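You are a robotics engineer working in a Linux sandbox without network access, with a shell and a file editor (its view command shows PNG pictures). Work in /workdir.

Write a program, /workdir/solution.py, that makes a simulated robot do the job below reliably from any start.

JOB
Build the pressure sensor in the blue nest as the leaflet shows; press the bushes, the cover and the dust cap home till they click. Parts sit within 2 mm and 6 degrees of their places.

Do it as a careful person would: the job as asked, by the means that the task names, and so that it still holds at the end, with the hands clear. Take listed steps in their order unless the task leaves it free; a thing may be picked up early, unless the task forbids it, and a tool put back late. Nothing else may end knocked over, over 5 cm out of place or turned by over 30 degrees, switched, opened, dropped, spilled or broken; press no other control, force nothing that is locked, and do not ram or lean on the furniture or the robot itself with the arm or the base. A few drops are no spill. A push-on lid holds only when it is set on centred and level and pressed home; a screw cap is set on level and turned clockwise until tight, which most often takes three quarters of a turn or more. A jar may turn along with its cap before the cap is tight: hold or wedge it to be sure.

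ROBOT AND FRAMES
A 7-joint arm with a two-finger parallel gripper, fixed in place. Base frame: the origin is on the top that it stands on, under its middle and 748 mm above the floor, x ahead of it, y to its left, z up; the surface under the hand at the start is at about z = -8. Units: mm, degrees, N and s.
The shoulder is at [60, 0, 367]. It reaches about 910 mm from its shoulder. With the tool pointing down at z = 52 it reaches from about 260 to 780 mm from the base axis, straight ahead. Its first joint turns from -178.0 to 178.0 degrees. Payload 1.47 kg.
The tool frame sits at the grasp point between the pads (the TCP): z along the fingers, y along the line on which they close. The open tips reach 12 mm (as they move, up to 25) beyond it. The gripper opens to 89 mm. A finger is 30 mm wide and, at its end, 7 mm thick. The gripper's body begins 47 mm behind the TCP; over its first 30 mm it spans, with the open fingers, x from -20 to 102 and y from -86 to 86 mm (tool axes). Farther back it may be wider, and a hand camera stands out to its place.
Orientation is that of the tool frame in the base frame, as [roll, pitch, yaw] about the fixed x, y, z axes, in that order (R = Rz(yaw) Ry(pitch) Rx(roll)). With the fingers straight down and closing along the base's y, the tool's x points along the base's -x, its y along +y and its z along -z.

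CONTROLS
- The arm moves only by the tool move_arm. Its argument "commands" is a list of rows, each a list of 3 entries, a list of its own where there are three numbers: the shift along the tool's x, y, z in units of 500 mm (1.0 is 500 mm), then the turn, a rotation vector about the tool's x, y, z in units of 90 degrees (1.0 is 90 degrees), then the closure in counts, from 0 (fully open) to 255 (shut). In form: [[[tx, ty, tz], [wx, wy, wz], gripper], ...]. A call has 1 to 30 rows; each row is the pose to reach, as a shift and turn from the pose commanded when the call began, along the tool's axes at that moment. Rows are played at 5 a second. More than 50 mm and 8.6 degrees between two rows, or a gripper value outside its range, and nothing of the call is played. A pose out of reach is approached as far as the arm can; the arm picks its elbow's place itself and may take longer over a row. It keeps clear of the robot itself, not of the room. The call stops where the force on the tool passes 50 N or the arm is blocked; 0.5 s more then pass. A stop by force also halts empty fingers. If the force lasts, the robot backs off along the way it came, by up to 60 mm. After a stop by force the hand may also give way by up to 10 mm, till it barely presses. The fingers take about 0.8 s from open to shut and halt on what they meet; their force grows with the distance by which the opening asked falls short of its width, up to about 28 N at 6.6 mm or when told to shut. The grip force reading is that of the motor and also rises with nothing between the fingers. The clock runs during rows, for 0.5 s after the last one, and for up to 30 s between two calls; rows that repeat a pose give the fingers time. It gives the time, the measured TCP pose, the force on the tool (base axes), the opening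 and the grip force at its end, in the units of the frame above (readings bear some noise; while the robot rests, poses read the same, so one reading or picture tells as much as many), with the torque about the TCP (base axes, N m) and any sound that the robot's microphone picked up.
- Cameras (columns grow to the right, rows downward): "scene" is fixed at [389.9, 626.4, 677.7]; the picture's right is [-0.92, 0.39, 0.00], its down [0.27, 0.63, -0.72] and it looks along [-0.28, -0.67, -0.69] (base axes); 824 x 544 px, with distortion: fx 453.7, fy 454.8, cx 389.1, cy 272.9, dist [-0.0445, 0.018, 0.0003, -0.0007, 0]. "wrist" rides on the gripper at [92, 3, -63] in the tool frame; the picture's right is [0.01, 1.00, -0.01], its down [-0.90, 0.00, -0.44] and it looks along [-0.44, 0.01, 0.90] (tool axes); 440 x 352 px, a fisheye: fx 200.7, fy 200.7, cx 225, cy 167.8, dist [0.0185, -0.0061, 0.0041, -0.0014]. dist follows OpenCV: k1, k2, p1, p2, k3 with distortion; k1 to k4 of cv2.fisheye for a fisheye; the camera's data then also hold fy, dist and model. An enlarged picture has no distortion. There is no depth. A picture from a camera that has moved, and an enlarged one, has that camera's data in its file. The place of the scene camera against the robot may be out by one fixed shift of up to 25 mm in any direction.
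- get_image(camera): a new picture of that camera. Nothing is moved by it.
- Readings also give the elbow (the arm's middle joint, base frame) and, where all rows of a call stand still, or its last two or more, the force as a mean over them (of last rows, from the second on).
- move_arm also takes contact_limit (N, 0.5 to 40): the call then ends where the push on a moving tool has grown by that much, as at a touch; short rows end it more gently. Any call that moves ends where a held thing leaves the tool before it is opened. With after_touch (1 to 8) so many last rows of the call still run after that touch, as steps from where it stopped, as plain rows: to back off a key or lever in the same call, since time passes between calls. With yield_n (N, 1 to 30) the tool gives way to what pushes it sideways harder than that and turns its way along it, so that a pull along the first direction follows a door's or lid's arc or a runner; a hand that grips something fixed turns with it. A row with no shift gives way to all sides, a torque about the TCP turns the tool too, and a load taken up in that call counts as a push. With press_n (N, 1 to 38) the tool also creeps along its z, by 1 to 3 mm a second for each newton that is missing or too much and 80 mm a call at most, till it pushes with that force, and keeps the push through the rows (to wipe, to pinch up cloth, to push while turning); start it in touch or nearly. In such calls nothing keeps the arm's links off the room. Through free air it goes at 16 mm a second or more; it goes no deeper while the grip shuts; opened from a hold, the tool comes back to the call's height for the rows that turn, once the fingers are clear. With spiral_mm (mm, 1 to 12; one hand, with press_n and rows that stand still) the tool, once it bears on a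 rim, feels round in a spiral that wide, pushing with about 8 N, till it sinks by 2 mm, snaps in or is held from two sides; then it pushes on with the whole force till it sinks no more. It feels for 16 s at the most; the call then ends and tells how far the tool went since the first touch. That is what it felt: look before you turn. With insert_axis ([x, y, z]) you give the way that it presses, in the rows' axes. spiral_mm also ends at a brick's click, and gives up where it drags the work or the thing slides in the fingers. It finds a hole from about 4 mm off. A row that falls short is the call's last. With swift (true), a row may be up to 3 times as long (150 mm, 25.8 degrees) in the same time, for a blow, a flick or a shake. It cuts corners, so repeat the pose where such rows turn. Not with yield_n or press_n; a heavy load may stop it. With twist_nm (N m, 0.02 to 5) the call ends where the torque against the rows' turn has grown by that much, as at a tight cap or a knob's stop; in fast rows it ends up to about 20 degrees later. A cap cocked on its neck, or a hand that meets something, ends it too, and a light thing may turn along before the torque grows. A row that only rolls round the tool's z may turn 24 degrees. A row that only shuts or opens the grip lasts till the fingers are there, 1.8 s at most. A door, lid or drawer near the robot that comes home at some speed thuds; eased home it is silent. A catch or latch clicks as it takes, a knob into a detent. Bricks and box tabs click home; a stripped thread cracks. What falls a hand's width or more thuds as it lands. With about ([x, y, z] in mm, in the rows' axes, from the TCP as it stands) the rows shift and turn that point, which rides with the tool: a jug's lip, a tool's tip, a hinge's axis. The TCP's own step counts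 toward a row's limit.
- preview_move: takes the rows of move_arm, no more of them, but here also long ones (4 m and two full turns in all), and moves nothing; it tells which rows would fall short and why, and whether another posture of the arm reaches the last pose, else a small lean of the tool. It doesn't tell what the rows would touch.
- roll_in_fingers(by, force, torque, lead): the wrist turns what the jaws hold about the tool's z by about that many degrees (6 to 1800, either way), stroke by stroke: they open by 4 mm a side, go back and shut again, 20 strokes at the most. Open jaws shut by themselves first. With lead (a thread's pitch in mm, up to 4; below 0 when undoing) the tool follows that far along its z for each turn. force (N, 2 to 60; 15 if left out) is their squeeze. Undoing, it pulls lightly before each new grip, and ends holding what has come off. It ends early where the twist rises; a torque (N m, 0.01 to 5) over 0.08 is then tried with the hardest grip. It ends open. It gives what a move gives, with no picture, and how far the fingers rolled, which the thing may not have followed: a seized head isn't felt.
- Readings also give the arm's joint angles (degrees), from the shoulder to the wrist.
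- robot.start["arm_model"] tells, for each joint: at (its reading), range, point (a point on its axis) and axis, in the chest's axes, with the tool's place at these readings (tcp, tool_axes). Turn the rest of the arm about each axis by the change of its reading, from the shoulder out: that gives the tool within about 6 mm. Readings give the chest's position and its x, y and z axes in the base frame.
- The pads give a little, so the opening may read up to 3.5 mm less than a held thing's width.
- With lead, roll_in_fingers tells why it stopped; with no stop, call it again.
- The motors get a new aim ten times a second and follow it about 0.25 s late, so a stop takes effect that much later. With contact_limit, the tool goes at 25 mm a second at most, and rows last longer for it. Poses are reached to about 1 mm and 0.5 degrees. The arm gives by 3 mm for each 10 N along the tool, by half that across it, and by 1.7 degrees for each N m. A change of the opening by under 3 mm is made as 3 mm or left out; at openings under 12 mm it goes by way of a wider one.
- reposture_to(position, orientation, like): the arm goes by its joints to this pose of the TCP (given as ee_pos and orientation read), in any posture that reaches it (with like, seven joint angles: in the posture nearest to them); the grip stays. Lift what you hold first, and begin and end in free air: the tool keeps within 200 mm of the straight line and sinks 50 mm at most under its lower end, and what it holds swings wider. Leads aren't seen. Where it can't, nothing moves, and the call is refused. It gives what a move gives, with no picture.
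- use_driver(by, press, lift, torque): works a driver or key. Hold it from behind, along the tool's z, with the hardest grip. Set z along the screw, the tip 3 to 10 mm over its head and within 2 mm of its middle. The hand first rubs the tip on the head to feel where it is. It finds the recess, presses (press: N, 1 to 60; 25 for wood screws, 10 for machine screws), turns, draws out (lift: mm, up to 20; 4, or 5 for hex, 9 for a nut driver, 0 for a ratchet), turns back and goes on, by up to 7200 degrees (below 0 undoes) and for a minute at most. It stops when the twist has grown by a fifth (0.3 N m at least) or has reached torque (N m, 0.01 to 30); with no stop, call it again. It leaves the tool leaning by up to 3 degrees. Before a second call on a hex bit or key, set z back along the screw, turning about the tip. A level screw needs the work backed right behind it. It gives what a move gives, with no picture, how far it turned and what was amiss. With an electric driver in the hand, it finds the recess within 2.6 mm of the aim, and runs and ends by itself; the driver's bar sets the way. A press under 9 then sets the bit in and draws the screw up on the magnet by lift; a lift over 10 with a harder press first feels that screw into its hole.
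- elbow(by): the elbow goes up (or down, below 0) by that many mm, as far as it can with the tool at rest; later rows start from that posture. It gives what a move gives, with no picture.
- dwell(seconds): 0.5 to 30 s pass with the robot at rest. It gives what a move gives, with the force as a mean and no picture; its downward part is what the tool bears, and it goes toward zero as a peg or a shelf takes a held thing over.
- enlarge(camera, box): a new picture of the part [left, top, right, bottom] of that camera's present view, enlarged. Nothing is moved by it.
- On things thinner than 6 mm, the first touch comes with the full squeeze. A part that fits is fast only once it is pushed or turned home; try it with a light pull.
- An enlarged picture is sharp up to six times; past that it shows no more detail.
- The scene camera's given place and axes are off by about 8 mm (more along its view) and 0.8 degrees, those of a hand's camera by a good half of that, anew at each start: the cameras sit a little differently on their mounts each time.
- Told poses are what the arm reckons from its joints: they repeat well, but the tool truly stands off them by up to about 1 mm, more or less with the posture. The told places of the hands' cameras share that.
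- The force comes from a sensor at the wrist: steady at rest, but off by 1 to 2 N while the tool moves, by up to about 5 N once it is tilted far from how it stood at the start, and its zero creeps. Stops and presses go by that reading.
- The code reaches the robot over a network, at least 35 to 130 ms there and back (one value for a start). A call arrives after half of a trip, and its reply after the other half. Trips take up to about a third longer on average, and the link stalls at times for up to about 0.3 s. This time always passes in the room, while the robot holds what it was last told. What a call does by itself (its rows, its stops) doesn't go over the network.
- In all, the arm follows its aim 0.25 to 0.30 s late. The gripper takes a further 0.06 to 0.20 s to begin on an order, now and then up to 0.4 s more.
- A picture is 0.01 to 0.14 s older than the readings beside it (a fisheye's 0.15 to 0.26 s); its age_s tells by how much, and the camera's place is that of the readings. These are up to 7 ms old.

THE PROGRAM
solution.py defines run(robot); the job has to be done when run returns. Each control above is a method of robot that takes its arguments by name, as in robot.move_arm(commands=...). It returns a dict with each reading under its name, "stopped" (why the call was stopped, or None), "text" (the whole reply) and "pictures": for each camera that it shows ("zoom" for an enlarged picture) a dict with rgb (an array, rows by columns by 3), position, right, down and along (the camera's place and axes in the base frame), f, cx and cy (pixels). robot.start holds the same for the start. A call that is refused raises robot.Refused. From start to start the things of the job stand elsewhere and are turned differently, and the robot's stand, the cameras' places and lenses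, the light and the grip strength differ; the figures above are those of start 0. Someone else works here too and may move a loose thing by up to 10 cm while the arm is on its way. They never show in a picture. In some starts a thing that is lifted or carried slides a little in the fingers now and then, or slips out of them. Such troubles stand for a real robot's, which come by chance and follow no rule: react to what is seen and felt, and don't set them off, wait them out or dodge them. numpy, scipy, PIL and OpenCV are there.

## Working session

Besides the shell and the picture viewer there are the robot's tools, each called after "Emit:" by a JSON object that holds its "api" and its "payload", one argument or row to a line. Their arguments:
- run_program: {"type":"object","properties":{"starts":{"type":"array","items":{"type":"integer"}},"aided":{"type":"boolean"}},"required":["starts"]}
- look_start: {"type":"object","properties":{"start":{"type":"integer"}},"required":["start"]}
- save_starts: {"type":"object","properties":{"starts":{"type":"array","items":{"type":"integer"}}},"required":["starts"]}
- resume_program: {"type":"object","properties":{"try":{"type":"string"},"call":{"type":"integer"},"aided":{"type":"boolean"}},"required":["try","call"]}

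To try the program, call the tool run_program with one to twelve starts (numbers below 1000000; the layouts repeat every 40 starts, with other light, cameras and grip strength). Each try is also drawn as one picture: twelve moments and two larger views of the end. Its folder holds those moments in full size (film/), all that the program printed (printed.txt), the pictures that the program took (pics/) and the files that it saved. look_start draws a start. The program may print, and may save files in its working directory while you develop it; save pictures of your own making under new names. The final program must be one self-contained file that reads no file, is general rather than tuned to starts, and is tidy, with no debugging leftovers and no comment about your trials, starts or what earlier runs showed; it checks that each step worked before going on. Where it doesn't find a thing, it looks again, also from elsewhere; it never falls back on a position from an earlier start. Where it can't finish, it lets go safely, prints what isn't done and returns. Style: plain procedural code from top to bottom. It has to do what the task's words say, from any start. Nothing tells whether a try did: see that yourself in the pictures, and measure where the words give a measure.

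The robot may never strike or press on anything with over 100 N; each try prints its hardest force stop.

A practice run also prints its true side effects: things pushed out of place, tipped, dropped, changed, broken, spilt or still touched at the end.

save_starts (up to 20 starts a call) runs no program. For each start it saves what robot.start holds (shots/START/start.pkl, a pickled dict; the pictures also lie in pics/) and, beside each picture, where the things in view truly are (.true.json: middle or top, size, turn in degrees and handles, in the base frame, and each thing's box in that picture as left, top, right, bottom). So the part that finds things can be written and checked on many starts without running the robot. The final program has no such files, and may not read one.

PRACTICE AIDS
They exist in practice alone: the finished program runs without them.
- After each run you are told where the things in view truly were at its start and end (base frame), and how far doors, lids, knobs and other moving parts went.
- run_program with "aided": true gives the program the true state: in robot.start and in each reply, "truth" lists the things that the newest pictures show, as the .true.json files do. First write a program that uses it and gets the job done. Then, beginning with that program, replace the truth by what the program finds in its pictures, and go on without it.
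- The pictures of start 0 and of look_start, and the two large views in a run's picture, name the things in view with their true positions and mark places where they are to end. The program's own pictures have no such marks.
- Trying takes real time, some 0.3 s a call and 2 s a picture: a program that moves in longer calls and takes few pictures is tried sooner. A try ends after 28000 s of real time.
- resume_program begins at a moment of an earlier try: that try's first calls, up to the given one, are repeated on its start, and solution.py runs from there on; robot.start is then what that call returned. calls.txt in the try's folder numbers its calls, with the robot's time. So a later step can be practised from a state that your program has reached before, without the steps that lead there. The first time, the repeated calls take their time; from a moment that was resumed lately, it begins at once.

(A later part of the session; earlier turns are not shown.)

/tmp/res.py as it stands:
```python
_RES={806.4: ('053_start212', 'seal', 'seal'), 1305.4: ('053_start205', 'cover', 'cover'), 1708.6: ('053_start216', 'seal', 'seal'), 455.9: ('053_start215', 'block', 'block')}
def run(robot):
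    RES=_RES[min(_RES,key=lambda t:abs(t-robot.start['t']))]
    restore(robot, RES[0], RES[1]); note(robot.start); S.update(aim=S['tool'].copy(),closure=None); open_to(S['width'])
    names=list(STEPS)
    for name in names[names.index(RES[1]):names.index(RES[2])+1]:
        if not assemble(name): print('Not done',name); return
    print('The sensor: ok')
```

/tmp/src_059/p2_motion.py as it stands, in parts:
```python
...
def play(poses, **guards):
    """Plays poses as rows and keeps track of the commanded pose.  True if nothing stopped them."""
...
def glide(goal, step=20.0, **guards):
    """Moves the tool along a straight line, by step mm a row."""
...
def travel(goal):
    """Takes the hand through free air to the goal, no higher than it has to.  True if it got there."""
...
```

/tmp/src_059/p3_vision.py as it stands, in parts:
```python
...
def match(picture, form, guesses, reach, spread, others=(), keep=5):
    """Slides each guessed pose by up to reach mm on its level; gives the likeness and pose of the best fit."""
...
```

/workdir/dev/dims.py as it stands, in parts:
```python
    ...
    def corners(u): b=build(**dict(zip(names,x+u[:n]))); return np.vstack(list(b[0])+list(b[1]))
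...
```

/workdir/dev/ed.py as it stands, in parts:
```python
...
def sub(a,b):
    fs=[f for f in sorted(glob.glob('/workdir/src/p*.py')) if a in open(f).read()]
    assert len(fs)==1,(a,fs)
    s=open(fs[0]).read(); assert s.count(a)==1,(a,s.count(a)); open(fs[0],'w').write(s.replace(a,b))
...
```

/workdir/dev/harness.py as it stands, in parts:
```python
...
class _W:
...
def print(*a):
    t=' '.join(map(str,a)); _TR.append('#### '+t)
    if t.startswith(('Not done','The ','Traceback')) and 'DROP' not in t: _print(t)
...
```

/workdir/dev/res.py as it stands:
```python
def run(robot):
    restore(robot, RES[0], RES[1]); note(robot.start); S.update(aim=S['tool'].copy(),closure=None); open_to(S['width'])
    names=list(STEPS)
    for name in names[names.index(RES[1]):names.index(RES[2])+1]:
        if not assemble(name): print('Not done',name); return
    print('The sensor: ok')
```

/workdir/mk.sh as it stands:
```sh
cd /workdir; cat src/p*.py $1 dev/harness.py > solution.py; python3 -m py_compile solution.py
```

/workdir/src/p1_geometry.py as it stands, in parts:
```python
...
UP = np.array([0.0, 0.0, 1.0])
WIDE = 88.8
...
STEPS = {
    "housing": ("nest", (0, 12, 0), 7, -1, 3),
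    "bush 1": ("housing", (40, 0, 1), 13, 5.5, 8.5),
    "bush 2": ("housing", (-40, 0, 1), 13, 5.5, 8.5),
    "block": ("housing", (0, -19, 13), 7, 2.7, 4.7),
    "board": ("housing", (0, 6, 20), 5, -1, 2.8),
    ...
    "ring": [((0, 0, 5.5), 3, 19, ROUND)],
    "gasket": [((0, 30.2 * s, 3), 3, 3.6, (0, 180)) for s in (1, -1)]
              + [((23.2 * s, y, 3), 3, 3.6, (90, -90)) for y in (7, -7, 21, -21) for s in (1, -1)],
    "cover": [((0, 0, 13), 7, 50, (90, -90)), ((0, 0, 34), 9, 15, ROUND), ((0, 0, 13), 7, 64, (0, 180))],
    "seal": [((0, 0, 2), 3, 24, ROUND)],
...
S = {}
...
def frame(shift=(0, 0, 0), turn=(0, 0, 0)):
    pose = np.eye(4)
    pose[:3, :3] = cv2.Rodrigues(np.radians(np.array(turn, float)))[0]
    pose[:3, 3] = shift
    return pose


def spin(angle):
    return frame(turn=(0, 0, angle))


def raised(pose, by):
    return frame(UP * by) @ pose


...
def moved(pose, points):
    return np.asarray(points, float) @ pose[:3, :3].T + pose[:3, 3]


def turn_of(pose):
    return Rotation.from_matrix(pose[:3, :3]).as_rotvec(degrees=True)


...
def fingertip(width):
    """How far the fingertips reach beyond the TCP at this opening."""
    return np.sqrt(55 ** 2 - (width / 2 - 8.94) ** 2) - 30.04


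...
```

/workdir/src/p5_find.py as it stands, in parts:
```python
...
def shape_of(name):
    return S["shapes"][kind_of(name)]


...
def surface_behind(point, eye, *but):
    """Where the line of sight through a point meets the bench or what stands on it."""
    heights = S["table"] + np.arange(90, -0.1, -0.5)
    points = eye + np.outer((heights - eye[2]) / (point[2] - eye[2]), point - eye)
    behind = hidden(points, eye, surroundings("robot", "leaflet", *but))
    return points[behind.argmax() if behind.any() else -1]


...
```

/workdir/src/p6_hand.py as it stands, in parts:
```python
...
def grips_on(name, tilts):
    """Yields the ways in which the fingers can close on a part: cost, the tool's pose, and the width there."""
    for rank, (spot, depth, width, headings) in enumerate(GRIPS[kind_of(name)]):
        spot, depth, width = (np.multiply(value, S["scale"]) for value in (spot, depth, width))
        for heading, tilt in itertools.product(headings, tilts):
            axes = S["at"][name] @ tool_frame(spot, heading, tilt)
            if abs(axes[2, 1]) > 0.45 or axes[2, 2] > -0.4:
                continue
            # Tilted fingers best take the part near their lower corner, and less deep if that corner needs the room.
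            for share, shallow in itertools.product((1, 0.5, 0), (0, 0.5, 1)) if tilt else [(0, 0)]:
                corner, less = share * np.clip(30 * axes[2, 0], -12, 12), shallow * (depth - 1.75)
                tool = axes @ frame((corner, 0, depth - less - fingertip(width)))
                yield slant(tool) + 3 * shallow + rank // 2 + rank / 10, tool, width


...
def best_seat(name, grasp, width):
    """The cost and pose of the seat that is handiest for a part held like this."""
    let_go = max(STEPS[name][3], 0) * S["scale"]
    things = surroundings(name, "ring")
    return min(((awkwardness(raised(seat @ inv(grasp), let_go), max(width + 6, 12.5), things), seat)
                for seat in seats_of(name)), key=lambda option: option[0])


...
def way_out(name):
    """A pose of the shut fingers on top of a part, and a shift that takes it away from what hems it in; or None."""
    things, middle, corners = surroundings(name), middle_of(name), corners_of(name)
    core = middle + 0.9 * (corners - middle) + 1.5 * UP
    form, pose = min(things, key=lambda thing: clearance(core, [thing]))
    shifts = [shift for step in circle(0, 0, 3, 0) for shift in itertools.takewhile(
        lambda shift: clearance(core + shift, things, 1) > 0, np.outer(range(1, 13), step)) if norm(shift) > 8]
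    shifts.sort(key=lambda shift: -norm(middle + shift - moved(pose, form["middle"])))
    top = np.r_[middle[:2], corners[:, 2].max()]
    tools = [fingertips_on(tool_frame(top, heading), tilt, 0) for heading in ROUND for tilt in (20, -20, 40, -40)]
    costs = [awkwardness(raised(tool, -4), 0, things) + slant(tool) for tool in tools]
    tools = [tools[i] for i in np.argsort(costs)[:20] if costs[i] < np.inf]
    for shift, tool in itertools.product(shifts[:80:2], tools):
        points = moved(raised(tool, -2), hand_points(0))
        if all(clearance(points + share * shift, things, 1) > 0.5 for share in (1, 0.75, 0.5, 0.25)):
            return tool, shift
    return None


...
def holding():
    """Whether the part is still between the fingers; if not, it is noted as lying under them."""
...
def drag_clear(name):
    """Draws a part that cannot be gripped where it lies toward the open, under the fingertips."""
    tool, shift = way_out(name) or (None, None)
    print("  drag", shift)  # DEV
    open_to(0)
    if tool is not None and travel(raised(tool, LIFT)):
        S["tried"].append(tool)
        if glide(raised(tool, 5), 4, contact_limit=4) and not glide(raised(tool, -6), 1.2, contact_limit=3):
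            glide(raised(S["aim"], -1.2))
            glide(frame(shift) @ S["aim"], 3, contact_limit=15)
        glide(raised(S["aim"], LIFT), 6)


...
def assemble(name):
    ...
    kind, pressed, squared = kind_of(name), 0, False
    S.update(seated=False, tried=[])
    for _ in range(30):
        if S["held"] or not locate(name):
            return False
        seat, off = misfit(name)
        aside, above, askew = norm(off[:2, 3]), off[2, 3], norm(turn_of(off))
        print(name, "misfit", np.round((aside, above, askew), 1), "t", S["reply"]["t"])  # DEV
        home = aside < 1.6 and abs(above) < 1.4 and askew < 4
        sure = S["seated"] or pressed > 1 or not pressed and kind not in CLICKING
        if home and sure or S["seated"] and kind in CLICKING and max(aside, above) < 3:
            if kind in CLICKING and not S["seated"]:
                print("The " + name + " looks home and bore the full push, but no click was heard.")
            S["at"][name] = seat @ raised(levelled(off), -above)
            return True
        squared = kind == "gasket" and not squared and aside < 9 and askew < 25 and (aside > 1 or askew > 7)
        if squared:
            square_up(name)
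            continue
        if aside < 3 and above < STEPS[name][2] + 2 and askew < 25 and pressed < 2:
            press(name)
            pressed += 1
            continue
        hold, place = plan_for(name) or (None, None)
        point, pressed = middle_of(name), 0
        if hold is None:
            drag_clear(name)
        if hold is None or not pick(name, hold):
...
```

```bash
cd /workdir && for r in runs/04[0-9]* runs/05* runs/06*; do [ -f $r/trace.txt ] && ! grep -q DROP $r/trace.txt && grep -h "^#### LOST" $r/trace.txt | awk '{print $3}'; done | sort | uniq -c; n=0; for r in runs/04[0-9]* runs/05* runs/06*; do [ -f $r/trace.txt ] && ! grep -q DROP $r/trace.txt && grep -q "STEP housing" $r/trace.txt && n=$((n+1)); done; echo runs $n; cat dev/drop.py; cat rm.sh; cat dev/ed.py; ls dev
```

```text
      5 block
      7 board
      5 bush
      1 cap
      3 cover
     20 gasket
      4 housing
      4 ring
runs 69


_ins=insert; _asm=assemble; _loc=locate; _D={}
class _GiveUp(Exception): pass
def locate(name):
    _D['n']+=1
    if _D['n']>11: raise _GiveUp()
    return _loc(name)
def insert(name):
    rng=np.random.default_rng(int(S['scale']*1e7)+len(S['done']))
    if name not in _D and rng.random()<0.6:
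        _D[name]=1
        _,seat=best_seat(name,S['grasp'],S['grip width'])
        goal=raised(seat@inv(S['grasp']),STEPS[name][2]*S['scale']+28)
        u=moved(spin(bearing((S['aim']-goal)[:3,3])+rng.uniform(-25,25)),(1,0,0)); d=rng.uniform(0,90)
        if travel(frame(u*(d+40))@goal) and holding():
            c=S['closure']; S['closure']=int((WIDE-max(S['grip width']+4,12.5))/0.3485)
            play([frame(u*max(d+40-14*i,0))@goal for i in range(1,7)])
            S['closure']=255; play([S['aim']]*4); print('The DROP',name,round(d),'call',_W.n)
        if not holding(): return False
    _D[name]=1
    return _ins(name)
def assemble(name):
    _D['n']=0
    try: ok=_asm(name)
    except _GiveUp: ok=False
    if not ok:
        print('Not done STEP',name,'call',_W.n)
        return name in S['at'] and kind_of(name) in ('bush','ring','seal') and not S['held']
    return True
# rm.sh RUN:call:from:to ...   (several resumes in one build, told apart by the clock)
cd /workdir; python3 - "$@" > /tmp/res.py <<'P'
import sys,re
T={}
for a in sys.argv[1:]:
    r,c,f,t=a.split(':'); m=re.search(r'^%s (\S+) '%c,open('runs/%s/trace.txt'%r).read(),re.M); T[float(m.group(1))]=(r,f.replace('_',' '),t.replace('_',' '))
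print('_RES=%r'%T)
print(open('dev/res.py').read().replace('def run(robot):\n',"def run(robot):\n    RES=_RES[min(_RES,key=lambda t:abs(t-robot.start['t']))]\n"))
P
sh mk.sh /tmp/res.py
import glob
def sub(a,b):
    fs=[f for f in sorted(glob.glob('/workdir/src/p*.py')) if a in open(f).read()]
    assert len(fs)==1,(a,fs)
    s=open(fs[0]).read(); assert s.count(a)==1,(a,s.count(a)); open(fs[0],'w').write(s.replace(a,b))
def redef(name,text):
    import re
    for f in sorted(glob.glob('/workdir/src/p*.py')):
        s=open(f).read(); m=re.search(r'^def %s\(.*?(?=\n\n\n)'%name,s,re.S|re.M)
        if m:
            t=text.strip('\n')
            open(f,'w').write(s[:m.start()]+t+s[m.end()+(0 if t else 3):]); return
    raise KeyError(name)
a1.py
a2.py
a3.py
a4.py
a5.py
a6.py
a7.py
b1.py
b2.py
base.py
c1.py
collect.py
collect2.py
d1.py
d2.py
d3.py
d4.py
d5.py
d6.py
d7.py
d8.py
d9.py
dims.py
drop.py
ds.py
e1.py
ed.py
f1.py
fin.py
g1.py
g2.py
g3.py
g4.py
g5.py
g6.py
g7.py
g8.py
g9.py
h1.py
h2.py
h3.py
h4.py
h5.py
h6.py
harness.py
last.py
mont.py
mt.py
nest40.pkl
nestfit.pkl
nestfit2.pkl
nestfit3.pkl
off.py
res.py
sh.py
show.py
sum.py
t1.py
truth40.pkl
tumble.py
```

```bash
cd /workdir && cat > dev/h7.py <<'E'
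import glob,sys,re
rows=[]
for r in sorted(sum([glob.glob('/workdir/runs/%s*'%p) for p in sys.argv[2:]],[])):
    try: T=open(r+'/trace.txt').read()
    except: continue
    if 'DROP' in T: continue
    on=False; g=None; t=0; last=''
    for l in T.split('\n'):
        if '== STEP' in l: on=('STEP '+sys.argv[1]) in l; g=None
        if not on: continue
        if not l.startswith('####'):
            m=re.match(r'(\d+) (\S+) (\w+)',l)
            if m:
                t0,t=t,float(m.group(2))
                if g and 'left the tool' in l: last='%s %.1f-%.1f'%(m.group(3),t0-g[0],t-g[0])
            continue
        n=[float(x) for x in re.findall(r'-?\d+\.?\d*',l)]
        if 'at grip' in l: at=n[3:]
        elif ' grip ' in l: g=(t,n[:2],at); last=''
        elif g and 'LOST' in l: rows.append('%s at%s w%s LOST %s'%(r[14:],g[2],g[1],last)); g=None
        elif g and ' held ' in l and 'thing' not in l: rows.append('%s at%s w%s ok %.1f %s'%(r[14:],g[2],g[1],t-g[0],n[3:6])); g=None
print('\n'.join(x for x in rows if 'LOST' in x))
ok=[x for x in rows if 'LOST' not in x]; print(len(ok)); print('\n'.join(ok[-32:]))
E
python3 dev/h7.py gasket 04 05 06
```

```text
042_start103 at[1.59, 0.0] w[3.4, 3.1] LOST rep 3.1-4.3
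042_start110 at[0.16, 0.0] w[3.6, 3.4] LOST mov 1.4-3.0
045_start113 at[0.3, 0.0] w[3.7, 3.6] LOST rep 3.0-5.0
045_start117 at[1.68, 0.0] w[3.5, 3.6] LOST rep 3.1-5.1
045_start117 at[0.07, 27.0] w[3.5, 3.6] LOST mov 0.0-1.5
047_start117 at[0.56, 13.0] w[61.8, 62.0] LOST mov 1.9-3.1
048_start114 at[-0.2, 9.0] w[48.8, 48.7] LOST mov 0.0-1.2
048_start114 at[0.27, 9.0] w[62.4, 62.3] LOST mov 0.0-1.1
049_start117 at[1.68, 0.0] w[3.5, 3.6] LOST rep 3.1-4.6
059_start242 at[0.35, 0.0] w[3.7, 3.6] LOST rep 3.0-4.5
059_start247 at[0.46, 0.0] w[3.6, 3.6] LOST rep 3.0-4.8
059_start275 at[0.45, 0.0] w[3.8, 3.6] LOST rep 3.5-5.8
059_start275 at[0.59, 8.0] w[3.8, 3.6] LOST mov 1.5-2.8
059_start276 at[-0.2, 10.0] w[3.8, 3.6] LOST rep 3.0-3.9
059_start276 at[0.49, 0.0] w[3.8, 3.6] LOST mov 0.0-1.4
062_start283 at[0.09, 0.0] w[3.8, 3.6] LOST rep 3.1-5.8
062_start284 at[0.89, 0.0] w[3.7, 3.7] LOST rep 3.1-5.7
062_start284 at[0.74, 0.0] w[3.7, 3.7] LOST rep 3.1-6.8
062_start297 at[0.31, 0.0] w[3.5, 3.5] LOST rep 2.9-4.6
062_start303 at[0.27, 0.0] w[3.4, 3.3] LOST rep 3.0-5.3
70
051_start163 at[0.51, 0.0] w[3.8, 3.5] ok 5.8 [-0.07, 0.11, -0.09]
051_start166 at[0.5, 0.0] w[3.8, 3.6] ok 7.1 [-0.04, -0.34, -0.05]
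051_start167 at[0.47, 0.0] w[3.6, 3.6] ok 5.4 [-0.14, -0.18, 0.04]
051_start169 at[0.61, 0.0] w[3.3, 3.1] ok 5.7 [0.45, -0.13, 0.09]
051_start191 at[0.43, 0.0] w[3.9, 4.1] ok 5.8 [0.26, 0.51, -0.4]
051_start197 at[0.53, 0.0] w[3.5, 3.5] ok 5.1 [-0.19, 0.17, -0.09]
059_start242 at[-0.18, 9.0] w[3.7, 3.6] ok 5.5 [-1.25, 0.35, 0.29]
059_start247 at[0.29, 0.0] w[3.6, 3.6] ok 5.1 [-0.22, -0.3, -0.14]
059_start251 at[0.59, 0.0] w[3.8, 3.6] ok 5.7 [-0.19, 0.21, 0.03]
059_start255 at[0.63, 0.0] w[3.4, 3.2] ok 5.8 [-0.16, -0.24, -0.37]
059_start257 at[0.99, 0.0] w[3.5, 3.6] ok 5.3 [0.07, -0.18, 0.41]
059_start260 at[0.47, 0.0] w[3.7, 3.5] ok 4.9 [0.35, -0.08, -0.35]
059_start265 at[0.3, 0.0] w[3.5, 3.6] ok 6.0 [-0.07, 0.03, 0.09]
059_start266 at[0.53, 0.0] w[3.8, 3.5] ok 5.8 [-0.01, -0.0, 0.03]
059_start272 at[-0.21, 20.0] w[3.6, 3.6] ok 7.3 [-0.03, 0.06, -0.12]
059_start274 at[0.53, 0.0] w[3.5, 3.6] ok 5.4 [0.33, 0.21, -0.1]
059_start275 at[0.34, 7.0] w[3.8, 3.6] ok 4.6 [0.12, -0.14, -0.32]
059_start276 at[0.68, 0.0] w[3.8, 3.6] ok 7.9 [0.27, -0.22, 0.3]
062_start280 at[0.5, 0.0] w[3.9, 4.1] ok 5.4 [0.13, -0.18, -0.1]
062_start281 at[0.75, 0.0] w[3.9, 4.0] ok 6.8 [-0.37, 1.61, -0.09]
062_start283 at[-0.5, 11.0] w[3.8, 4.0] ok 4.9 [0.36, 0.39, -0.75]
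062_start283 at[1.25, 22.0] w[3.8, 4.0] ok 4.2 [0.01, -0.33, -0.03]
062_start284 at[0.27, 13.0] w[3.7, 3.7] ok 4.7 [0.17, -0.42, 0.06]
062_start284 at[0.24, 32.0] w[3.7, 3.7] ok 6.2 [0.1, -0.15, -2.31]
062_start289 at[0.58, 0.0] w[3.3, 3.2] ok 5.4 [0.13, 0.01, 0.13]
062_start293 at[-0.25, 0.0] w[3.4, 3.1] ok 5.2 [-0.18, -0.48, -0.2]
062_start297 at[-0.53, 0.0] w[3.5, 3.5] ok 4.7 [0.17, -0.57, -0.25]
062_start301 at[-0.07, 20.0] w[3.8, 3.9] ok 8.2 [0.24, -0.47, 0.15]
062_start303 at[0.47, 10.0] w[3.4, 3.3] ok 5.1 [0.32, -0.11, -0.33]
062_start308 at[0.02, 0.0] w[3.7, 3.5] ok 5.2 [0.1, -0.43, -0.12]
062_start313 at[0.38, 0.0] w[3.7, 3.5] ok 5.8 [0.2, 0.12, 0.0]
062_start318 at[0.64, 0.0] w[3.5, 3.5] ok 5.5 [0.0, -0.26, 0.12]
```

```bash
cd /workdir && rm -rf /tmp/src_062 && cp -r src /tmp/src_062 && python3 - <<'E'
exec(open('/workdir/dev/ed.py').read())
sub("abs(axes[2, 1]) > 0.45 or","abs(axes[2, 1]) > 0.72 or")
sub('''"gasket": [((0, 30.2 * s, 3), 3, 3.6, (0, 180)) for s in (1, -1)]
              + [((23.2 * s, y, 3), 3, 3.6, (90, -90)) for y in (7, -7, 21, -21) for s in (1, -1)],''',
'''"gasket": [((0, 30.2 * s, 3), 3, 3.6, (0, 180)) for s in (1, -1)]
              + [((23.2 * s, y, 3), 3, 3.6, (90, -90)) for y in (7, -7, 21, -21) for s in (1, -1)]
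              + [((x, 30.2 * s, 3), 3, 3.6, (0, 180)) for x in (14, -14) for s in (1, -1)],''')
sub('''        home = aside < 1.6 and abs(above) < 1.4 and askew < 4
''','''        home = aside < 2 and -2 < above < 1.4 and askew < 4
''')
sub('''        squared = kind == "gasket" and not squared and aside < 9 and askew < 25 and (aside > 1 or askew > 7)
''','''        # A gasket with one long side right down cannot pass the wall on its other side.
        level = askew < 25 and (kind != "gasket" or abs(turn_of(off)[1]) < 10.5)
        squared = kind == "gasket" and not squared and level and aside < 9 and (aside > 1 or askew > 7)
''')
sub('''        if aside < 3 and above < STEPS[name][2] + 2 and askew < 25 and pressed < 2:''','''        if level and aside < 3 and above < STEPS[name][2] + 2 and pressed < 2:''')
sub('''    top = np.r_[middle[:2], corners[:, 2].max()]
''','''    bodies = moved(S["at"][name], [centre for centre, _ in shape_of(name)["balls"]])
    top = max((surface_behind(body, body + 500 * UP) for body in bodies), key=lambda point: point[2])
''')
sub('''        if glide(raised(tool, 5), 4, contact_limit=4) and not glide(raised(tool, -6), 1.2, contact_limit=3):
''','''        if glide(raised(tool, 12), 4, contact_limit=4) and not glide(raised(tool, -6), 1.2, contact_limit=3):
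''')
E
cat >> dev/h6.py <<'E'
    w=way_out(name); print('  out',w and ((inv(M)@w[0]@frame((0,0,fingertip(0))))[:3,3],w[1]))
E
python3 dev/h6.py 062_start284:109 062_start284:76 062_start284:90 062_start284:92 062_start284:95 062_start283:79 062_start280:77 062_start289:77 | cut -c1-130
```

```text
062_start284:109 gasket [ 31.22 -15.58  -0.63] [ 24.94 -19.59] axes z [-0.54  0.05  0.84]
{'release': 46, 'self': 1206, 'others': 1488, 'awk': 80, 'OK': 88} [(-30, -30), (-30, 30), (-20, -30), (-20, -20), (-20, -10), (-2
  plan (np.float64(9.9), array([-23.86,  11.15,  24.44]), 36, False) 14
  out (array([-19.8 ,  10.24,  11.83]), array([-25.53,  25.53,   0.  ]))
062_start284:76 gasket [ 1.13 -0.31  5.35] [11.64 -0.07] axes z [-0.2  -0.    0.98]
{'release': 0, 'self': 1076, 'others': 1834, 'awk': 130, 'OK': 12} [(-30, -30), (-30, 30), (-20, -30), (-20, -20), (-20, -10), (-2
  plan (np.float64(18.6), array([-23.86, -26.17,  27.2 ]), 41, False) 17
  out (array([-37.59,   3.25,   5.67]), array([-9.03,  0.  ,  0.  ]))
062_start284:90 gasket [-10.18  -0.8    3.76] [-8.91 -8.26] axes z [0.16 0.14 0.98]
{'release': 0, 'self': 1096, 'others': 1854, 'awk': 101, 'OK': 1} [(-30, -30), (-30, 30), (-20, -30), (-20, -20), (-20, -10), (-20
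  plan (np.float64(28.4), array([-19.83,  31.06,  28.23]), 50, False) 17
  out None
062_start284:92 gasket [-8.74 -0.12  8.07] [-11.42  -6.34] axes z [0.2  0.11 0.97]
{'release': 0, 'self': 1116, 'others': 1546, 'awk': 255, 'OK': 135} [(-30, -30), (-30, 30), (-20, -30), (-20, -20), (-20, -10), (-
  plan (np.float64(5.9), array([ 3.25, 31.06, 24.69]), 10, True) 11
  out (array([37.57, -3.13,  6.38]), array([ 4.61, 11.12,  0.  ]))
062_start284:95 gasket [-4.63  0.5   5.07] [-12.67  -0.04] axes z [ 0.22 -0.    0.98]
{'release': 0, 'self': 1080, 'others': 1918, 'awk': 50, 'OK': 4} [(-30, -30), (-30, 30), (-20, -30), (-20, -20), (-20, -10), (-20,
  plan (np.float64(16.0), array([23.86, 21.29, 27.63]), 32, False) 16
  out (array([38.14, -0.19,  5.7 ]), array([ 0.  , 36.11,  0.  ]))
062_start283:79 gasket [1.96 0.34 5.22] [11.89 -0.  ] axes z [-0.21 -0.    0.98]
{'release': 0, 'self': 1060, 'others': 1898, 'awk': 72, 'OK': 22} [(-30, -30), (-30, 30), (-20, -30), (-20, -20), (-20, -10), (-20
  plan (np.float64(16.1), array([-24.69,  22.98,  28.28]), 32, False) 17
  out (array([-35.04,  -9.39,   6.68]), array([ 7.04, 35.41,  0.  ]))
062_start280:77 gasket [0.21 1.37 6.35] [ 1.64 -6.1 ] axes z [-0.03  0.11  0.99]
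{'release': 0, 'self': 1100, 'others': 2022, 'awk': 21, 'OK': 53} [(-30, -30), (-30, -20), (-30, -10), (-30, 0), (-30, 10), (-30, 
  plan (np.float64(8.6), array([-2.6 , 32.57, 28.41]), 23, True) 10
  out None
062_start289:77 gasket [ 1.07 -0.6   6.01] [-4.98  0.95] axes z [ 0.09 -0.02  1.  ]
{'release': 0, 'self': 1268, 'others': 1890, 'awk': 0, 'OK': 2} [(-20, -30), (-20, -20), (-20, -10), (-20, 0), (-20, 10), (-20, 20
  plan (np.float64(18.0), array([13.89, 27.87, 28.45]), 25, False) 15
  out None
```

```bash
cd /workdir && cat > dev/drop2.py <<'E'


_ins=insert; _asm=assemble; _loc=locate; _D={'k':0,'n':0}
class _GiveUp(Exception): pass
class _Again(Exception): pass
def locate(name):
    _D['n']+=1
    if _D['n']>10: raise _GiveUp()
    return _loc(name)
def insert(name):
    rng=np.random.default_rng(int(S['scale']*1e7)+_D['k'])
    if name=='gasket' and _D['k']<5:
        _,seat=best_seat(name,S['grasp'],S['grip width'])
        goal=raised(seat@inv(S['grasp']),STEPS[name][2]*S['scale']+28)
        u=moved(spin(rng.uniform(-180,180)),(1,0,0)); d=rng.uniform(0,55)
        if travel(frame(u*(d+40))@goal) and holding():
            _D['k']+=1
            S['closure']=int((WIDE-max(S['grip width']+4,12.5))/0.3485)
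            play([frame(u*max(d+40-14*i,0))@goal for i in range(1,7)])
            S['closure']=255; play([S['aim']]*4); print('The DROP',name,round(d),'call',_W.n,'looks',_D['n'])
            holding(); raise _Again()
        if not holding(): return False
    return _ins(name)
def assemble(name):
    if name=='cover': return False
    while True:
        _D['n']=0
        try: return _asm(name)
        except _GiveUp: print('Not done STEP',name,'call',_W.n); return False
        except _Again: pass
E
sh mk.sh dev/drop2.py && echo built
```

```text
built
```

Emit:
{"api": "run_program", "payload": {
  "starts": [326,329,331,334,339,346,350,359],
  "aided": true
}}

```text
start 326: the program ran to its end; ended at 1480 s after 717 calls; force stops 0; side effects: none; picture: runs/063_start326/film.png
truly, at the start (base frame, mm): open housing middle [182.0, 114.0, 4.0], turned 14.0 degrees; contact block middle [658.0, 106.0, 0.0], turned 107.0 degrees; circuit board middle [567.0, 77.0, -2.0], turned 91.0 degrees; gel ring middle [606.0, 301.0, 10.0], turned -19.0 degrees; cover gasket middle [712.0, 348.0, 8.0], turned 167.0 degrees; stem seal middle [655.0, 283.0, 8.0], turned 173.0 degrees; stem cover middle [85.0, 349.0, 15.0], turned -137.0 degrees; flanged bush middle [202.0, 270.0, -1.0], turned 69.0 degrees; flanged bush middle [768.0, 221.0, -1.0], turned 131.0 degrees; dust cap middle [568.0, 325.0, 7.0], turned 13.0 degrees; kitting board middle [618.0, 343.0, 0.0], turned -19.0 degrees; leaflet middle [319.0, 607.0, 123.0], turned 3.0 degrees
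truly, at the end (base frame, mm): open housing middle [357.0, 231.0, 16.0], turned 4.0 degrees; contact block middle [358.0, 225.0, 26.0], turned -176.0 degrees; circuit board middle [356.0, 251.0, 32.0], turned 4.0 degrees; gel ring middle [356.0, 252.0, 30.0], turned 46.0 degrees; cover gasket middle [356.0, 244.0, 22.0], turned 4.0 degrees; stem seal middle [655.0, 283.0, 8.0], turned 173.0 degrees; stem cover middle [85.0, 349.0, 15.0], turned -137.0 degrees; flanged bush middle [314.0, 242.0, 13.0], turned 12.0 degrees; flanged bush middle [398.0, 247.0, 13.0], turned 113.0 degrees; dust cap middle [568.0, 325.0, 7.0], turned 13.0 degrees; kitting board middle [618.0, 343.0, 0.0], turned -19.0 degrees; leaflet middle [319.0, 607.0, 123.0], turned 3.0 degrees
Not done: the cover could not be fitted. Still to be fitted: cover, seal, cap.
real 2530 cpu 620

start 329: the program ran to its end; ended at 694 s after 397 calls; force stops 1, the hardest at 57 N; side effects: none; picture: runs/063_start329/film.png
truly, at the start (base frame, mm): open housing middle [232.0, 214.0, 3.0], turned 2.0 degrees; contact block middle [349.0, 108.0, 0.0], turned 121.0 degrees; circuit board middle [432.0, 40.0, -2.0], turned 75.0 degrees; gel ring middle [534.0, -252.0, 9.0], turned -33.0 degrees; cover gasket middle [633.0, -239.0, 7.0], turned -41.0 degrees; stem seal middle [573.0, -277.0, 7.0], turned -46.0 degrees; stem cover middle [37.0, 287.0, 13.0], turned -142.0 degrees; flanged bush middle [404.0, -67.0, 0.0], turned -146.0 degrees; flanged bush middle [302.0, -248.0, 0.0], turned 162.0 degrees; dust cap middle [610.0, -43.0, -1.0], turned 40.0 degrees; kitting board middle [554.0, -218.0, 0.0], turned -33.0 degrees; leaflet middle [605.0, 236.0, 124.0], turned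 -40.0 degrees
truly, at the end (base frame, mm): open housing middle [318.0, -6.0, 14.0], turned -42.0 degrees; contact block middle [315.0, -11.0, 23.0], turned 138.0 degrees; circuit board middle [330.0, 7.0, 28.0], turned -42.0 degrees; gel ring middle [330.0, 7.0, 26.0], turned 43.0 degrees; cover gasket middle [326.0, 3.0, 19.0], turned 138.0 degrees; stem seal middle [573.0, -277.0, 7.0], turned -46.0 degrees; stem cover middle [37.0, 287.0, 13.0], turned -142.0 degrees; flanged bush middle [299.0, 28.0, 12.0], turned -170.0 degrees; flanged bush middle [354.0, -22.0, 12.0], turned 163.0 degrees; dust cap middle [610.0, -43.0, -1.0], turned 40.0 degrees; leaflet middle [605.0, 236.0, 124.0], turned -40.0 degrees; kitting board middle [554.0, -218.0, 0.0], turned -33.0 degrees
Not done: the cover could not be fitted. Still to be fitted: cover, seal, cap.
real 1157 cpu 238

start 331: the program ran to its end; ended at 954 s after 501 calls; force stops 0; side effects: none; picture: runs/063_start331/film.png
truly, at the start (base frame, mm): open housing middle [659.0, 150.0, 10.0], turned 147.0 degrees; contact block middle [322.0, 136.0, 7.0], turned -119.0 degrees; circuit board middle [326.0, 48.0, 5.0], turned -22.0 degrees; gel ring middle [316.0, -69.0, 17.0], turned -147.0 degrees; cover gasket middle [291.0, -178.0, 15.0], turned 33.0 degrees; stem seal middle [272.0, -98.0, 15.0], turned -157.0 degrees; stem cover middle [715.0, 418.0, 21.0], turned -134.0 degrees; flanged bush middle [399.0, -76.0, 15.0], turned 164.0 degrees; flanged bush middle [576.0, 26.0, 6.0], turned -83.0 degrees; dust cap middle [477.0, -9.0, 6.0], turned -117.0 degrees; kitting board middle [342.0, -105.0, 7.0], turned -147.0 degrees; leaflet middle [794.0, 1.0, 130.0],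 turned -145.0 degrees
truly, at the end (base frame, mm): open housing middle [459.0, 152.0, 23.0], turned -136.0 degrees; contact block middle [455.0, 157.0, 33.0], turned -137.0 degrees; circuit board middle [473.0, 138.0, 38.0], turned -136.0 degrees; gel ring middle [473.0, 138.0, 37.0], turned -179.0 degrees; cover gasket middle [561.0, 143.0, 8.0], turned 53.0 degrees; stem seal middle [272.0, -98.0, 15.0], turned -157.0 degrees; stem cover middle [715.0, 418.0, 21.0], turned -134.0 degrees; flanged bush middle [438.0, 113.0, 20.0], turned -137.0 degrees; flanged bush middle [499.0, 171.0, 20.0], turned -38.0 degrees; dust cap middle [477.0, -9.0, 6.0], turned -117.0 degrees; kitting board middle [342.0, -105.0, 7.0], turned -147.0 degrees; leaflet middle [794.0, 1.0, 130.0], turned -145.0 degrees
Not done: the cover could not be fitted. Still to be fitted: cover, seal, cap.
real 1665 cpu 368

start 334: the program ran to its end; ended at 1345 s after 635 calls; force stops 0; side effects: none; picture: runs/063_start334/film.png
truly, at the start (base frame, mm): open housing middle [197.0, 223.0, 11.0], turned 118.0 degrees; contact block middle [535.0, 138.0, 8.0], turned 33.0 degrees; circuit board middle [590.0, 415.0, 6.0], turned -178.0 degrees; gel ring middle [638.0, 241.0, 17.0], turned 9.0 degrees; cover gasket middle [696.0, 320.0, 16.0], turned 8.0 degrees; stem seal middle [685.0, 248.0, 16.0], turned 176.0 degrees; stem cover middle [86.0, 423.0, 21.0], turned -157.0 degrees; flanged bush middle [408.0, 127.0, 7.0], turned -144.0 degrees; flanged bush middle [794.0, 239.0, 7.0], turned -104.0 degrees; dust cap middle [689.0, 383.0, 7.0], turned 110.0 degrees; leaflet middle [324.0, 576.0, 132.0], turned -4.0 degrees
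truly, at the end (base frame, mm): open housing middle [371.0, 239.0, 23.0], turned -1.0 degrees; contact block middle [371.0, 234.0, 32.0], turned -1.0 degrees; circuit board middle [371.0, 258.0, 37.0], turned -1.0 degrees; gel ring middle [371.0, 258.0, 35.0], turned 104.0 degrees; cover gasket middle [371.0, 252.0, 28.0], turned 179.0 degrees; stem seal middle [685.0, 246.0, 16.0], turned 175.0 degrees; stem cover middle [86.0, 423.0, 21.0], turned -157.0 degrees; flanged bush middle [409.0, 251.0, 20.0], turned -159.0 degrees; flanged bush middle [333.0, 252.0, 20.0], turned -110.0 degrees; dust cap middle [689.0, 383.0, 7.0], turned 110.0 degrees; leaflet middle [324.0, 576.0, 132.0], turned -4.0 degrees; kitting board middle [631.0, 278.0, 8.0], turned 8.0 degrees
Not done: the cover could not be fitted. Still to be fitted: cover, seal, cap.
real 2335 cpu 565

start 339: the program ran to its end; ended at 1566 s after 720 calls; force stops 0; side effects: none; picture: runs/063_start339/film.png
truly, at the start (base frame, mm): open housing middle [235.0, 102.0, 10.0], turned -20.0 degrees; contact block middle [425.0, -40.0, 7.0], turned 25.0 degrees; circuit board middle [504.0, -157.0, 13.0], turned -31.0 degrees; gel ring middle [480.0, -251.0, 17.0], turned -36.0 degrees; cover gasket middle [589.0, -240.0, 15.0], turned -39.0 degrees; stem seal middle [521.0, -280.0, 15.0], turned -46.0 degrees; stem cover middle [167.0, 279.0, 21.0], turned 80.0 degrees; flanged bush middle [392.0, 37.0, 6.0], turned -150.0 degrees; flanged bush middle [624.0, -390.0, 6.0], turned -167.0 degrees; dust cap middle [698.0, -217.0, 6.0], turned 109.0 degrees; leaflet middle [507.0, 173.0, 130.0], turned -47.0 degrees; kitting board middle [503.0, -215.0, 7.0], turned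 -36.0 degrees
truly, at the end (base frame, mm): open housing middle [304.0, -51.0, 23.0], turned -49.0 degrees; contact block middle [299.0, -55.0, 32.0], turned -49.0 degrees; circuit board middle [318.0, -39.0, 38.0], turned -49.0 degrees; gel ring middle [318.0, -39.0, 36.0], turned 37.0 degrees; cover gasket middle [314.0, -43.0, 32.0], turned -49.0 degrees; stem seal middle [521.0, -281.0, 15.0], turned -46.0 degrees; stem cover middle [167.0, 279.0, 21.0], turned 80.0 degrees; flanged bush middle [287.0, -12.0, 20.0], turned 155.0 degrees; flanged bush middle [341.0, -73.0, 20.0], turned 175.0 degrees; dust cap middle [698.0, -217.0, 6.0], turned 109.0 degrees; leaflet middle [507.0, 173.0, 130.0], turned -47.0 degrees; kitting board middle [503.0, -215.0, 7.0], turned -36.0 degrees
Not done STEP gasket call 713
Not done: the gasket could not be fitted. Still to be fitted: gasket, cover, seal, cap.
real 2740 cpu 642

start 346: the program ran to its end; ended at 1832 s after 841 calls; force stops 0; side effects: none; picture: runs/063_start346/film.png
truly, at the start (base frame, mm): open housing middle [254.0, 582.0, 11.0], turned -9.0 degrees; contact block middle [438.0, 230.0, 8.0], turned 108.0 degrees; circuit board middle [384.0, 416.0, 6.0], turned 108.0 degrees; gel ring middle [213.0, 173.0, 18.0], turned -102.0 degrees; cover gasket middle [273.0, 82.0, 16.0], turned 103.0 degrees; stem seal middle [203.0, 122.0, 16.0], turned 83.0 degrees; stem cover middle [381.0, 615.0, 22.0], turned 155.0 degrees; flanged bush middle [144.0, 208.0, 7.0], turned 118.0 degrees; flanged bush middle [448.0, 126.0, 7.0], turned -166.0 degrees; dust cap middle [325.0, -53.0, 7.0], turned -117.0 degrees; kitting board middle [257.0, 166.0, 8.0], turned -102.0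 degrees; leaflet middle [600.0, 447.0, 131.0], turned -96.0 degrees
truly, at the end (base frame, mm): open housing middle [261.0, 409.0, 24.0], turned -94.0 degrees; contact block middle [255.0, 410.0, 34.0], turned 86.0 degrees; circuit board middle [281.0, 408.0, 40.0], turned -95.0 degrees; gel ring middle [281.0, 408.0, 38.0], turned -143.0 degrees; cover gasket middle [275.0, 409.0, 30.0], turned 86.0 degrees; stem seal middle [203.0, 122.0, 16.0], turned 83.0 degrees; stem cover middle [381.0, 615.0, 22.0], turned 155.0 degrees; flanged bush middle [278.0, 450.0, 21.0], turned 108.0 degrees; flanged bush middle [272.0, 366.0, 21.0], turned -96.0 degrees; dust cap middle [325.0, -53.0, 7.0], turned -117.0 degrees; kitting board middle [257.0, 166.0, 8.0], turned -101.0 degrees; leaflet middle [600.0, 447.0, 131.0], turned -96.0 degrees
Not done: the cover could not be fitted. Still to be fitted: cover, seal, cap.
real 3113 cpu 895

start 350: the program ran to its end; ended at 1491 s after 726 calls; force stops 0; side effects: none; picture: runs/063_start350/film.png
truly, at the start (base frame, mm): open housing middle [238.0, 378.0, 7.0], turned 73.0 degrees; contact block middle [342.0, 364.0, 4.0], turned 85.0 degrees; circuit board middle [528.0, 269.0, 10.0], turned -139.0 degrees; gel ring middle [651.0, 222.0, 13.0], turned 17.0 degrees; cover gasket middle [709.0, 310.0, 11.0], turned 33.0 degrees; stem seal middle [697.0, 236.0, 12.0], turned -147.0 degrees; stem cover middle [180.0, 284.0, 17.0], turned -166.0 degrees; flanged bush middle [399.0, 376.0, 3.0], turned -9.0 degrees; flanged bush middle [481.0, 51.0, 3.0], turned 102.0 degrees; dust cap middle [548.0, 426.0, 2.0], turned -175.0 degrees
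truly, at the end (base frame, mm): open housing middle [360.0, 248.0, 19.0], turned -4.0 degrees; contact block middle [360.0, 242.0, 29.0], turned -4.0 degrees; circuit board middle [362.0, 267.0, 34.0], turned -4.0 degrees; gel ring middle [361.0, 266.0, 32.0], turned 98.0 degrees; cover gasket middle [361.0, 261.0, 24.0], turned 176.0 degrees; stem seal middle [697.0, 237.0, 11.0], turned -147.0 degrees; stem cover middle [180.0, 284.0, 17.0], turned -166.0 degrees; flanged bush middle [321.0, 264.0, 16.0], turned -28.0 degrees; flanged bush middle [401.0, 258.0, 16.0], turned 98.0 degrees; dust cap middle [548.0, 426.0, 2.0], turned -175.0 degrees; leaflet middle [436.0, 587.0, 127.0], turned -3.0 degrees; kitting board middle [637.0, 261.0, 3.0], turned 17.0 degrees
Not done: the cover could not be fitted. Still to be fitted: cover, seal, cap.
real 2635 cpu 630

start 359: the program ran to its end; ended at 1546 s after 720 calls; force stops 1, the hardest at 182 N; side effects: none; picture: runs/063_start359/film.png
truly, at the start (base frame, mm): open housing middle [250.0, -130.0, 11.0], turned -37.0 degrees; contact block middle [411.0, -363.0, 8.0], turned 96.0 degrees; circuit board middle [218.0, -441.0, 6.0], turned -127.0 degrees; gel ring middle [377.0, -532.0, 18.0], turned -125.0 degrees; cover gasket middle [390.0, -636.0, 16.0], turned 54.0 degrees; stem seal middle [348.0, -574.0, 16.0], turned 52.0 degrees; stem cover middle [409.0, 25.0, 22.0], turned 100.0 degrees; flanged bush middle [445.0, -378.0, 7.0], turned 136.0 degrees; flanged bush middle [239.0, -558.0, 7.0], turned -20.0 degrees; dust cap middle [160.0, -629.0, 7.0], turned 36.0 degrees; leaflet middle [616.0, -181.0, 131.0], turned -83.0 degrees
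truly, at the end (base frame, mm): open housing middle [282.0, -289.0, 23.0], turned -84.0 degrees; contact block middle [276.0, -290.0, 33.0], turned 96.0 degrees; circuit board middle [301.0, -287.0, 38.0], turned -83.0 degrees; gel ring middle [301.0, -288.0, 36.0], turned -56.0 degrees; cover gasket middle [294.0, -287.0, 30.0], turned 96.0 degrees; stem seal middle [348.0, -574.0, 16.0], turned 52.0 degrees; stem cover middle [409.0, 25.0, 22.0], turned 100.0 degrees; flanged bush middle [291.0, -248.0, 20.0], turned 96.0 degrees; flanged bush middle [299.0, -327.0, 20.0], turned -23.0 degrees; dust cap middle [160.0, -629.0, 7.0], turned 36.0 degrees; leaflet middle [616.0, -181.0, 131.0], turned -83.0 degrees; kitting board middle [412.0, -555.0, 8.0], turned -125.0 degrees
Not done: the cover could not be fitted. Still to be fitted: cover, seal, cap.
real 2772 cpu 699
```

```bash
cd /workdir; for r in 359 329; do n=$(grep -n "passed\|limit of" runs/063_start$r/trace.txt | head -1 | cut -d: -f1); echo "== $r line $n"; sed -n "$((n-16)),$((n+5))p" runs/063_start$r/trace.txt | cut -c1-200; done
```

```text
== 359 line 809
612 1366.8 mov [295.2, -295.4, 322.5] [-180.0, 0.1, -50.6] F[-0.1, -0.5, -0.3] w59.7 g0.1 j[-52, -17, 0, 135, 0, 62, -1]   
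####    rec 139 gasket [(0, 0.64, 529), (11, 0.7, 598), (32, 0.46, 190), (41, 0.56, 228)]
####   see [139] 0.64 lean 0.4 err [0.9 0.7 3.1] tilt 7
615 1371.1 rep [222.8, -339.5, 129.1] [-179.8, 15.1, -32.1] F[0.2, 0.1, -1.1] w59.7 g0.1 j[-61, 13, 0, 136, -10, 44, -21]   
616 1371.9 mov [222.8, -339.4, 129.3] [-179.9, 15.0, -32.2] F[0.1, 0.1, -1.2] w59.7 g0.0 j[-61, 13, 0, 136, -10, 44, -21]   
####    rec 140 gasket [(1, 0.43, 366), (8, 0.82, 958), (20, 0.39, 323), (63, 0.61, 270)]
####   see [140] 0.8 lean 8.4 err [-0.6  0.7 -0.6] tilt 7
#### gasket misfit [ 79.5 -13.1  15.2] t 1371.9
618 1379.0 mov [222.8, -339.4, 129.3] [-179.9, 15.0, -32.2] F[0.2, -0.1, -1.3] w14.5 g0.1 j[-61, 13, 0, 136, -10, 44, -21]   
619 1380.3 rep [271.8, -345.9, 91.7] [-177.9, 8.2, -70.6] F[-0.8, -0.5, -0.5] w14.5 g0.0 j[-59, 20, -1, 135, 7, 33, 5]   
620 1381.1 mov [271.6, -346.0, 92.0] [-177.8, 8.1, -70.5] F[-0.4, -0.5, -0.6] w14.5 g0.0 j[-59, 20, -1, 135, 7, 33, 5]   
####   see [141] 0.93 lean 7.7 err [-0.8  0.5 -0.2] tilt 7
622 1383.8 mov [271.2, -345.6, 90.8] [-178.3, 7.6, -70.5] F[-0.3, -0.7, -0.5] w14.5 g0.1 j[-58, 20, -1, 136, 7, 32, 5]   
623 1387.0 mov [270.8, -339.3, 43.6] [-178.3, 7.6, -70.5] F[-0.5, -0.9, -0.5] w14.5 g0.1 j[-58, 27, 0, 136, 8, 24, 4] {'contact_limit': 4}  
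624 1388.7 mov [270.9, -338.9, 41.0] [-178.3, 7.6, -70.5] F[0.0, -0.4, -0.6] w14.5 g0.1 j[-58, 28, 0, 136, 8, 24, 4] {'contact_limit': 3} stopped in row 5: the force on the tool changed by as much as 
####   at grip [0.0, -0.4, -0.6] 1.89 slant 8
625 1389.7 mov [270.8, -339.0, 41.1] [-178.2, 7.6, -70.3] F[-0.5, 0.0, -1.4] w2.0 g0.1 j[-58, 28, 0, 136, 8, 24, 4]  stopped in row 2: the force on the tool passed its limit at 182 N (the readings are
####    ! 625 [270.8, -339.0, 41.1] stopped in row 2: the force on the tool passed its limit at 182 N (the readings are from after the stop); the commanded pose is now the measured one None
626 1391.0 mov [270.8, -339.4, 41.3] [-178.3, 7.5, -70.4] F[-0.6, -0.8, -0.3] w0.0 g22.4 j[-58, 28, 0, 136, 8, 24, 4]   
####   grip 3.6 0.0 [ 0.5  0.3 -2.3]
627 1392.6 mov [270.8, -339.4, 41.2] [-178.3, 7.5, -70.4] F[-0.3, -1.0, -0.2] w14.9 g0.0 j[-58, 28, 0, 136, 8, 24, 4]   
628 1394.4 mov [271.3, -344.6, 91.3] [-178.3, 7.5, -70.3] F[-0.4, -0.5, -0.3] w14.9 g0.0 j[-58, 20, -2, 136, 7, 32, 5]   
== 329 line 212
156 238.5 mov [298.0, 28.4, 43.0] [-179.8, 0.3, -41.9] F[-0.2, 0.2, -0.2] w20.9 g0.0 j[4, 14, 5, 172, 8, -6, 43]   
157 240.0 mov [297.7, 28.2, 53.0] [-179.8, 0.3, -41.9] F[-0.2, 0.0, -0.5] w20.9 g0.0 j[4, 10, 4, 173, 8, -3, 43]   
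158 241.4 mov [297.3, 28.1, 94.6] [-179.8, 0.3, -41.9] F[-0.1, 0.3, -0.4] w20.9 g0.0 j[8, -6, -1, 175, 1, 11, 47]   
159 243.2 rep [275.2, 20.3, 112.3] [179.9, 15.1, 6.8] F[0.0, 0.3, -0.3] w20.9 g0.1 j[6, -7, 0, 167, -1, 36, 0]   
160 244.1 mov [275.3, 20.3, 112.3] [179.9, 15.1, 6.8] F[0.1, 0.0, -0.4] w20.9 g0.1 j[6, -7, 0, 167, -1, 36, 0]   
####   see [46] 0.96 lean 0.1 err [0.8 0.6 0.1] tilt 0
####   seat 47 [-0.29 -0.12  0.19] 0.32 0.8
#### bush 2 misfit [0.1 1.6 0.3] t 244.1
163 248.3 mov [275.2, 20.3, 112.2] [179.9, 15.1, 6.8] F[0.3, 0.1, -0.4] w0.0 g23.2 j[6, -7, 0, 167, -1, 36, 0]   
164 249.8 rep [298.9, 29.0, 65.0] [179.9, 0.0, 32.9] F[-0.1, 0.1, -0.4] w0.0 g22.7 j[6, 6, 0, 173, -2, 1, -24]   
165 251.7 mov [298.7, 28.4, 48.2] [179.9, -0.1, 32.9] F[-0.1, 0.1, -0.4] w0.0 g22.8 j[7, 12, -1, 172, -2, -5, -24] {'contact_limit': 4}  
166 253.3 mov [299.2, 28.6, 45.2] [179.9, -0.1, 32.9] F[-0.1, 0.3, 0.2] w0.0 g21.9 j[7, 13, -1, 172, -2, -6, -24] {'contact_limit': 3} stopped in row 5: the force on the tool changed by as much as was
167 254.5 mov [299.2, 28.6, 45.1] [179.9, -0.1, 32.9] F[-0.4, 0.2, 2.8] w0.0 g22.8 j[7, 13, -1, 172, -2, -6, -24]   
####   press 1.33 [-0. -0.] [-0.4, 0.2, 2.8] False 0.0
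168 255.8 mov [298.8, 28.4, 45.1] [179.9, -0.2, 32.9] F[0.4, 0.4, 1.0] w0.0 g22.0 j[7, 13, -1, 172, -2, -6, -24]   
####   press 1.33 [-0.4 -0. ] [0.4, 0.4, 1.0] False 0.0
169 257.1 mov [298.7, 28.3, 44.1] [179.9, 0.0, 32.9] F[-0.1, 0.3, 0.3] w0.0 g22.6 j[7, 14, -1, 172, -2, -6, -24]  stopped in row 3: the force on the tool passed its limit at 57 N (the readings are fro
####    ! 169 [298.7, 28.3, 44.1] stopped in row 3: the force on the tool passed its limit at 57 N (the readings are from after the stop); the commanded pose is now the measured one snap
####   press 0.33 [-0.6 -0. ] [-0.1, 0.3, 0.3] True 0.0
170 258.1 mov [298.7, 28.4, 44.2] [179.9, -0.1, 32.9] F[0.2, 0.2, 0.0] w0.0 g23.0 j[7, 14, -1, 172, -2, -6, -24]   
####   ease 0.43 [-0.5 -0.1] [0.2, 0.2, 0.0] 0.0
171 259.8 mov [298.6, 28.3, 56.0] [179.9, -0.1, 32.9] F[-0.2, 0.0, -0.2] w0.0 g22.6 j[7, 9, -1, 173, -3, -2, -24]   
```

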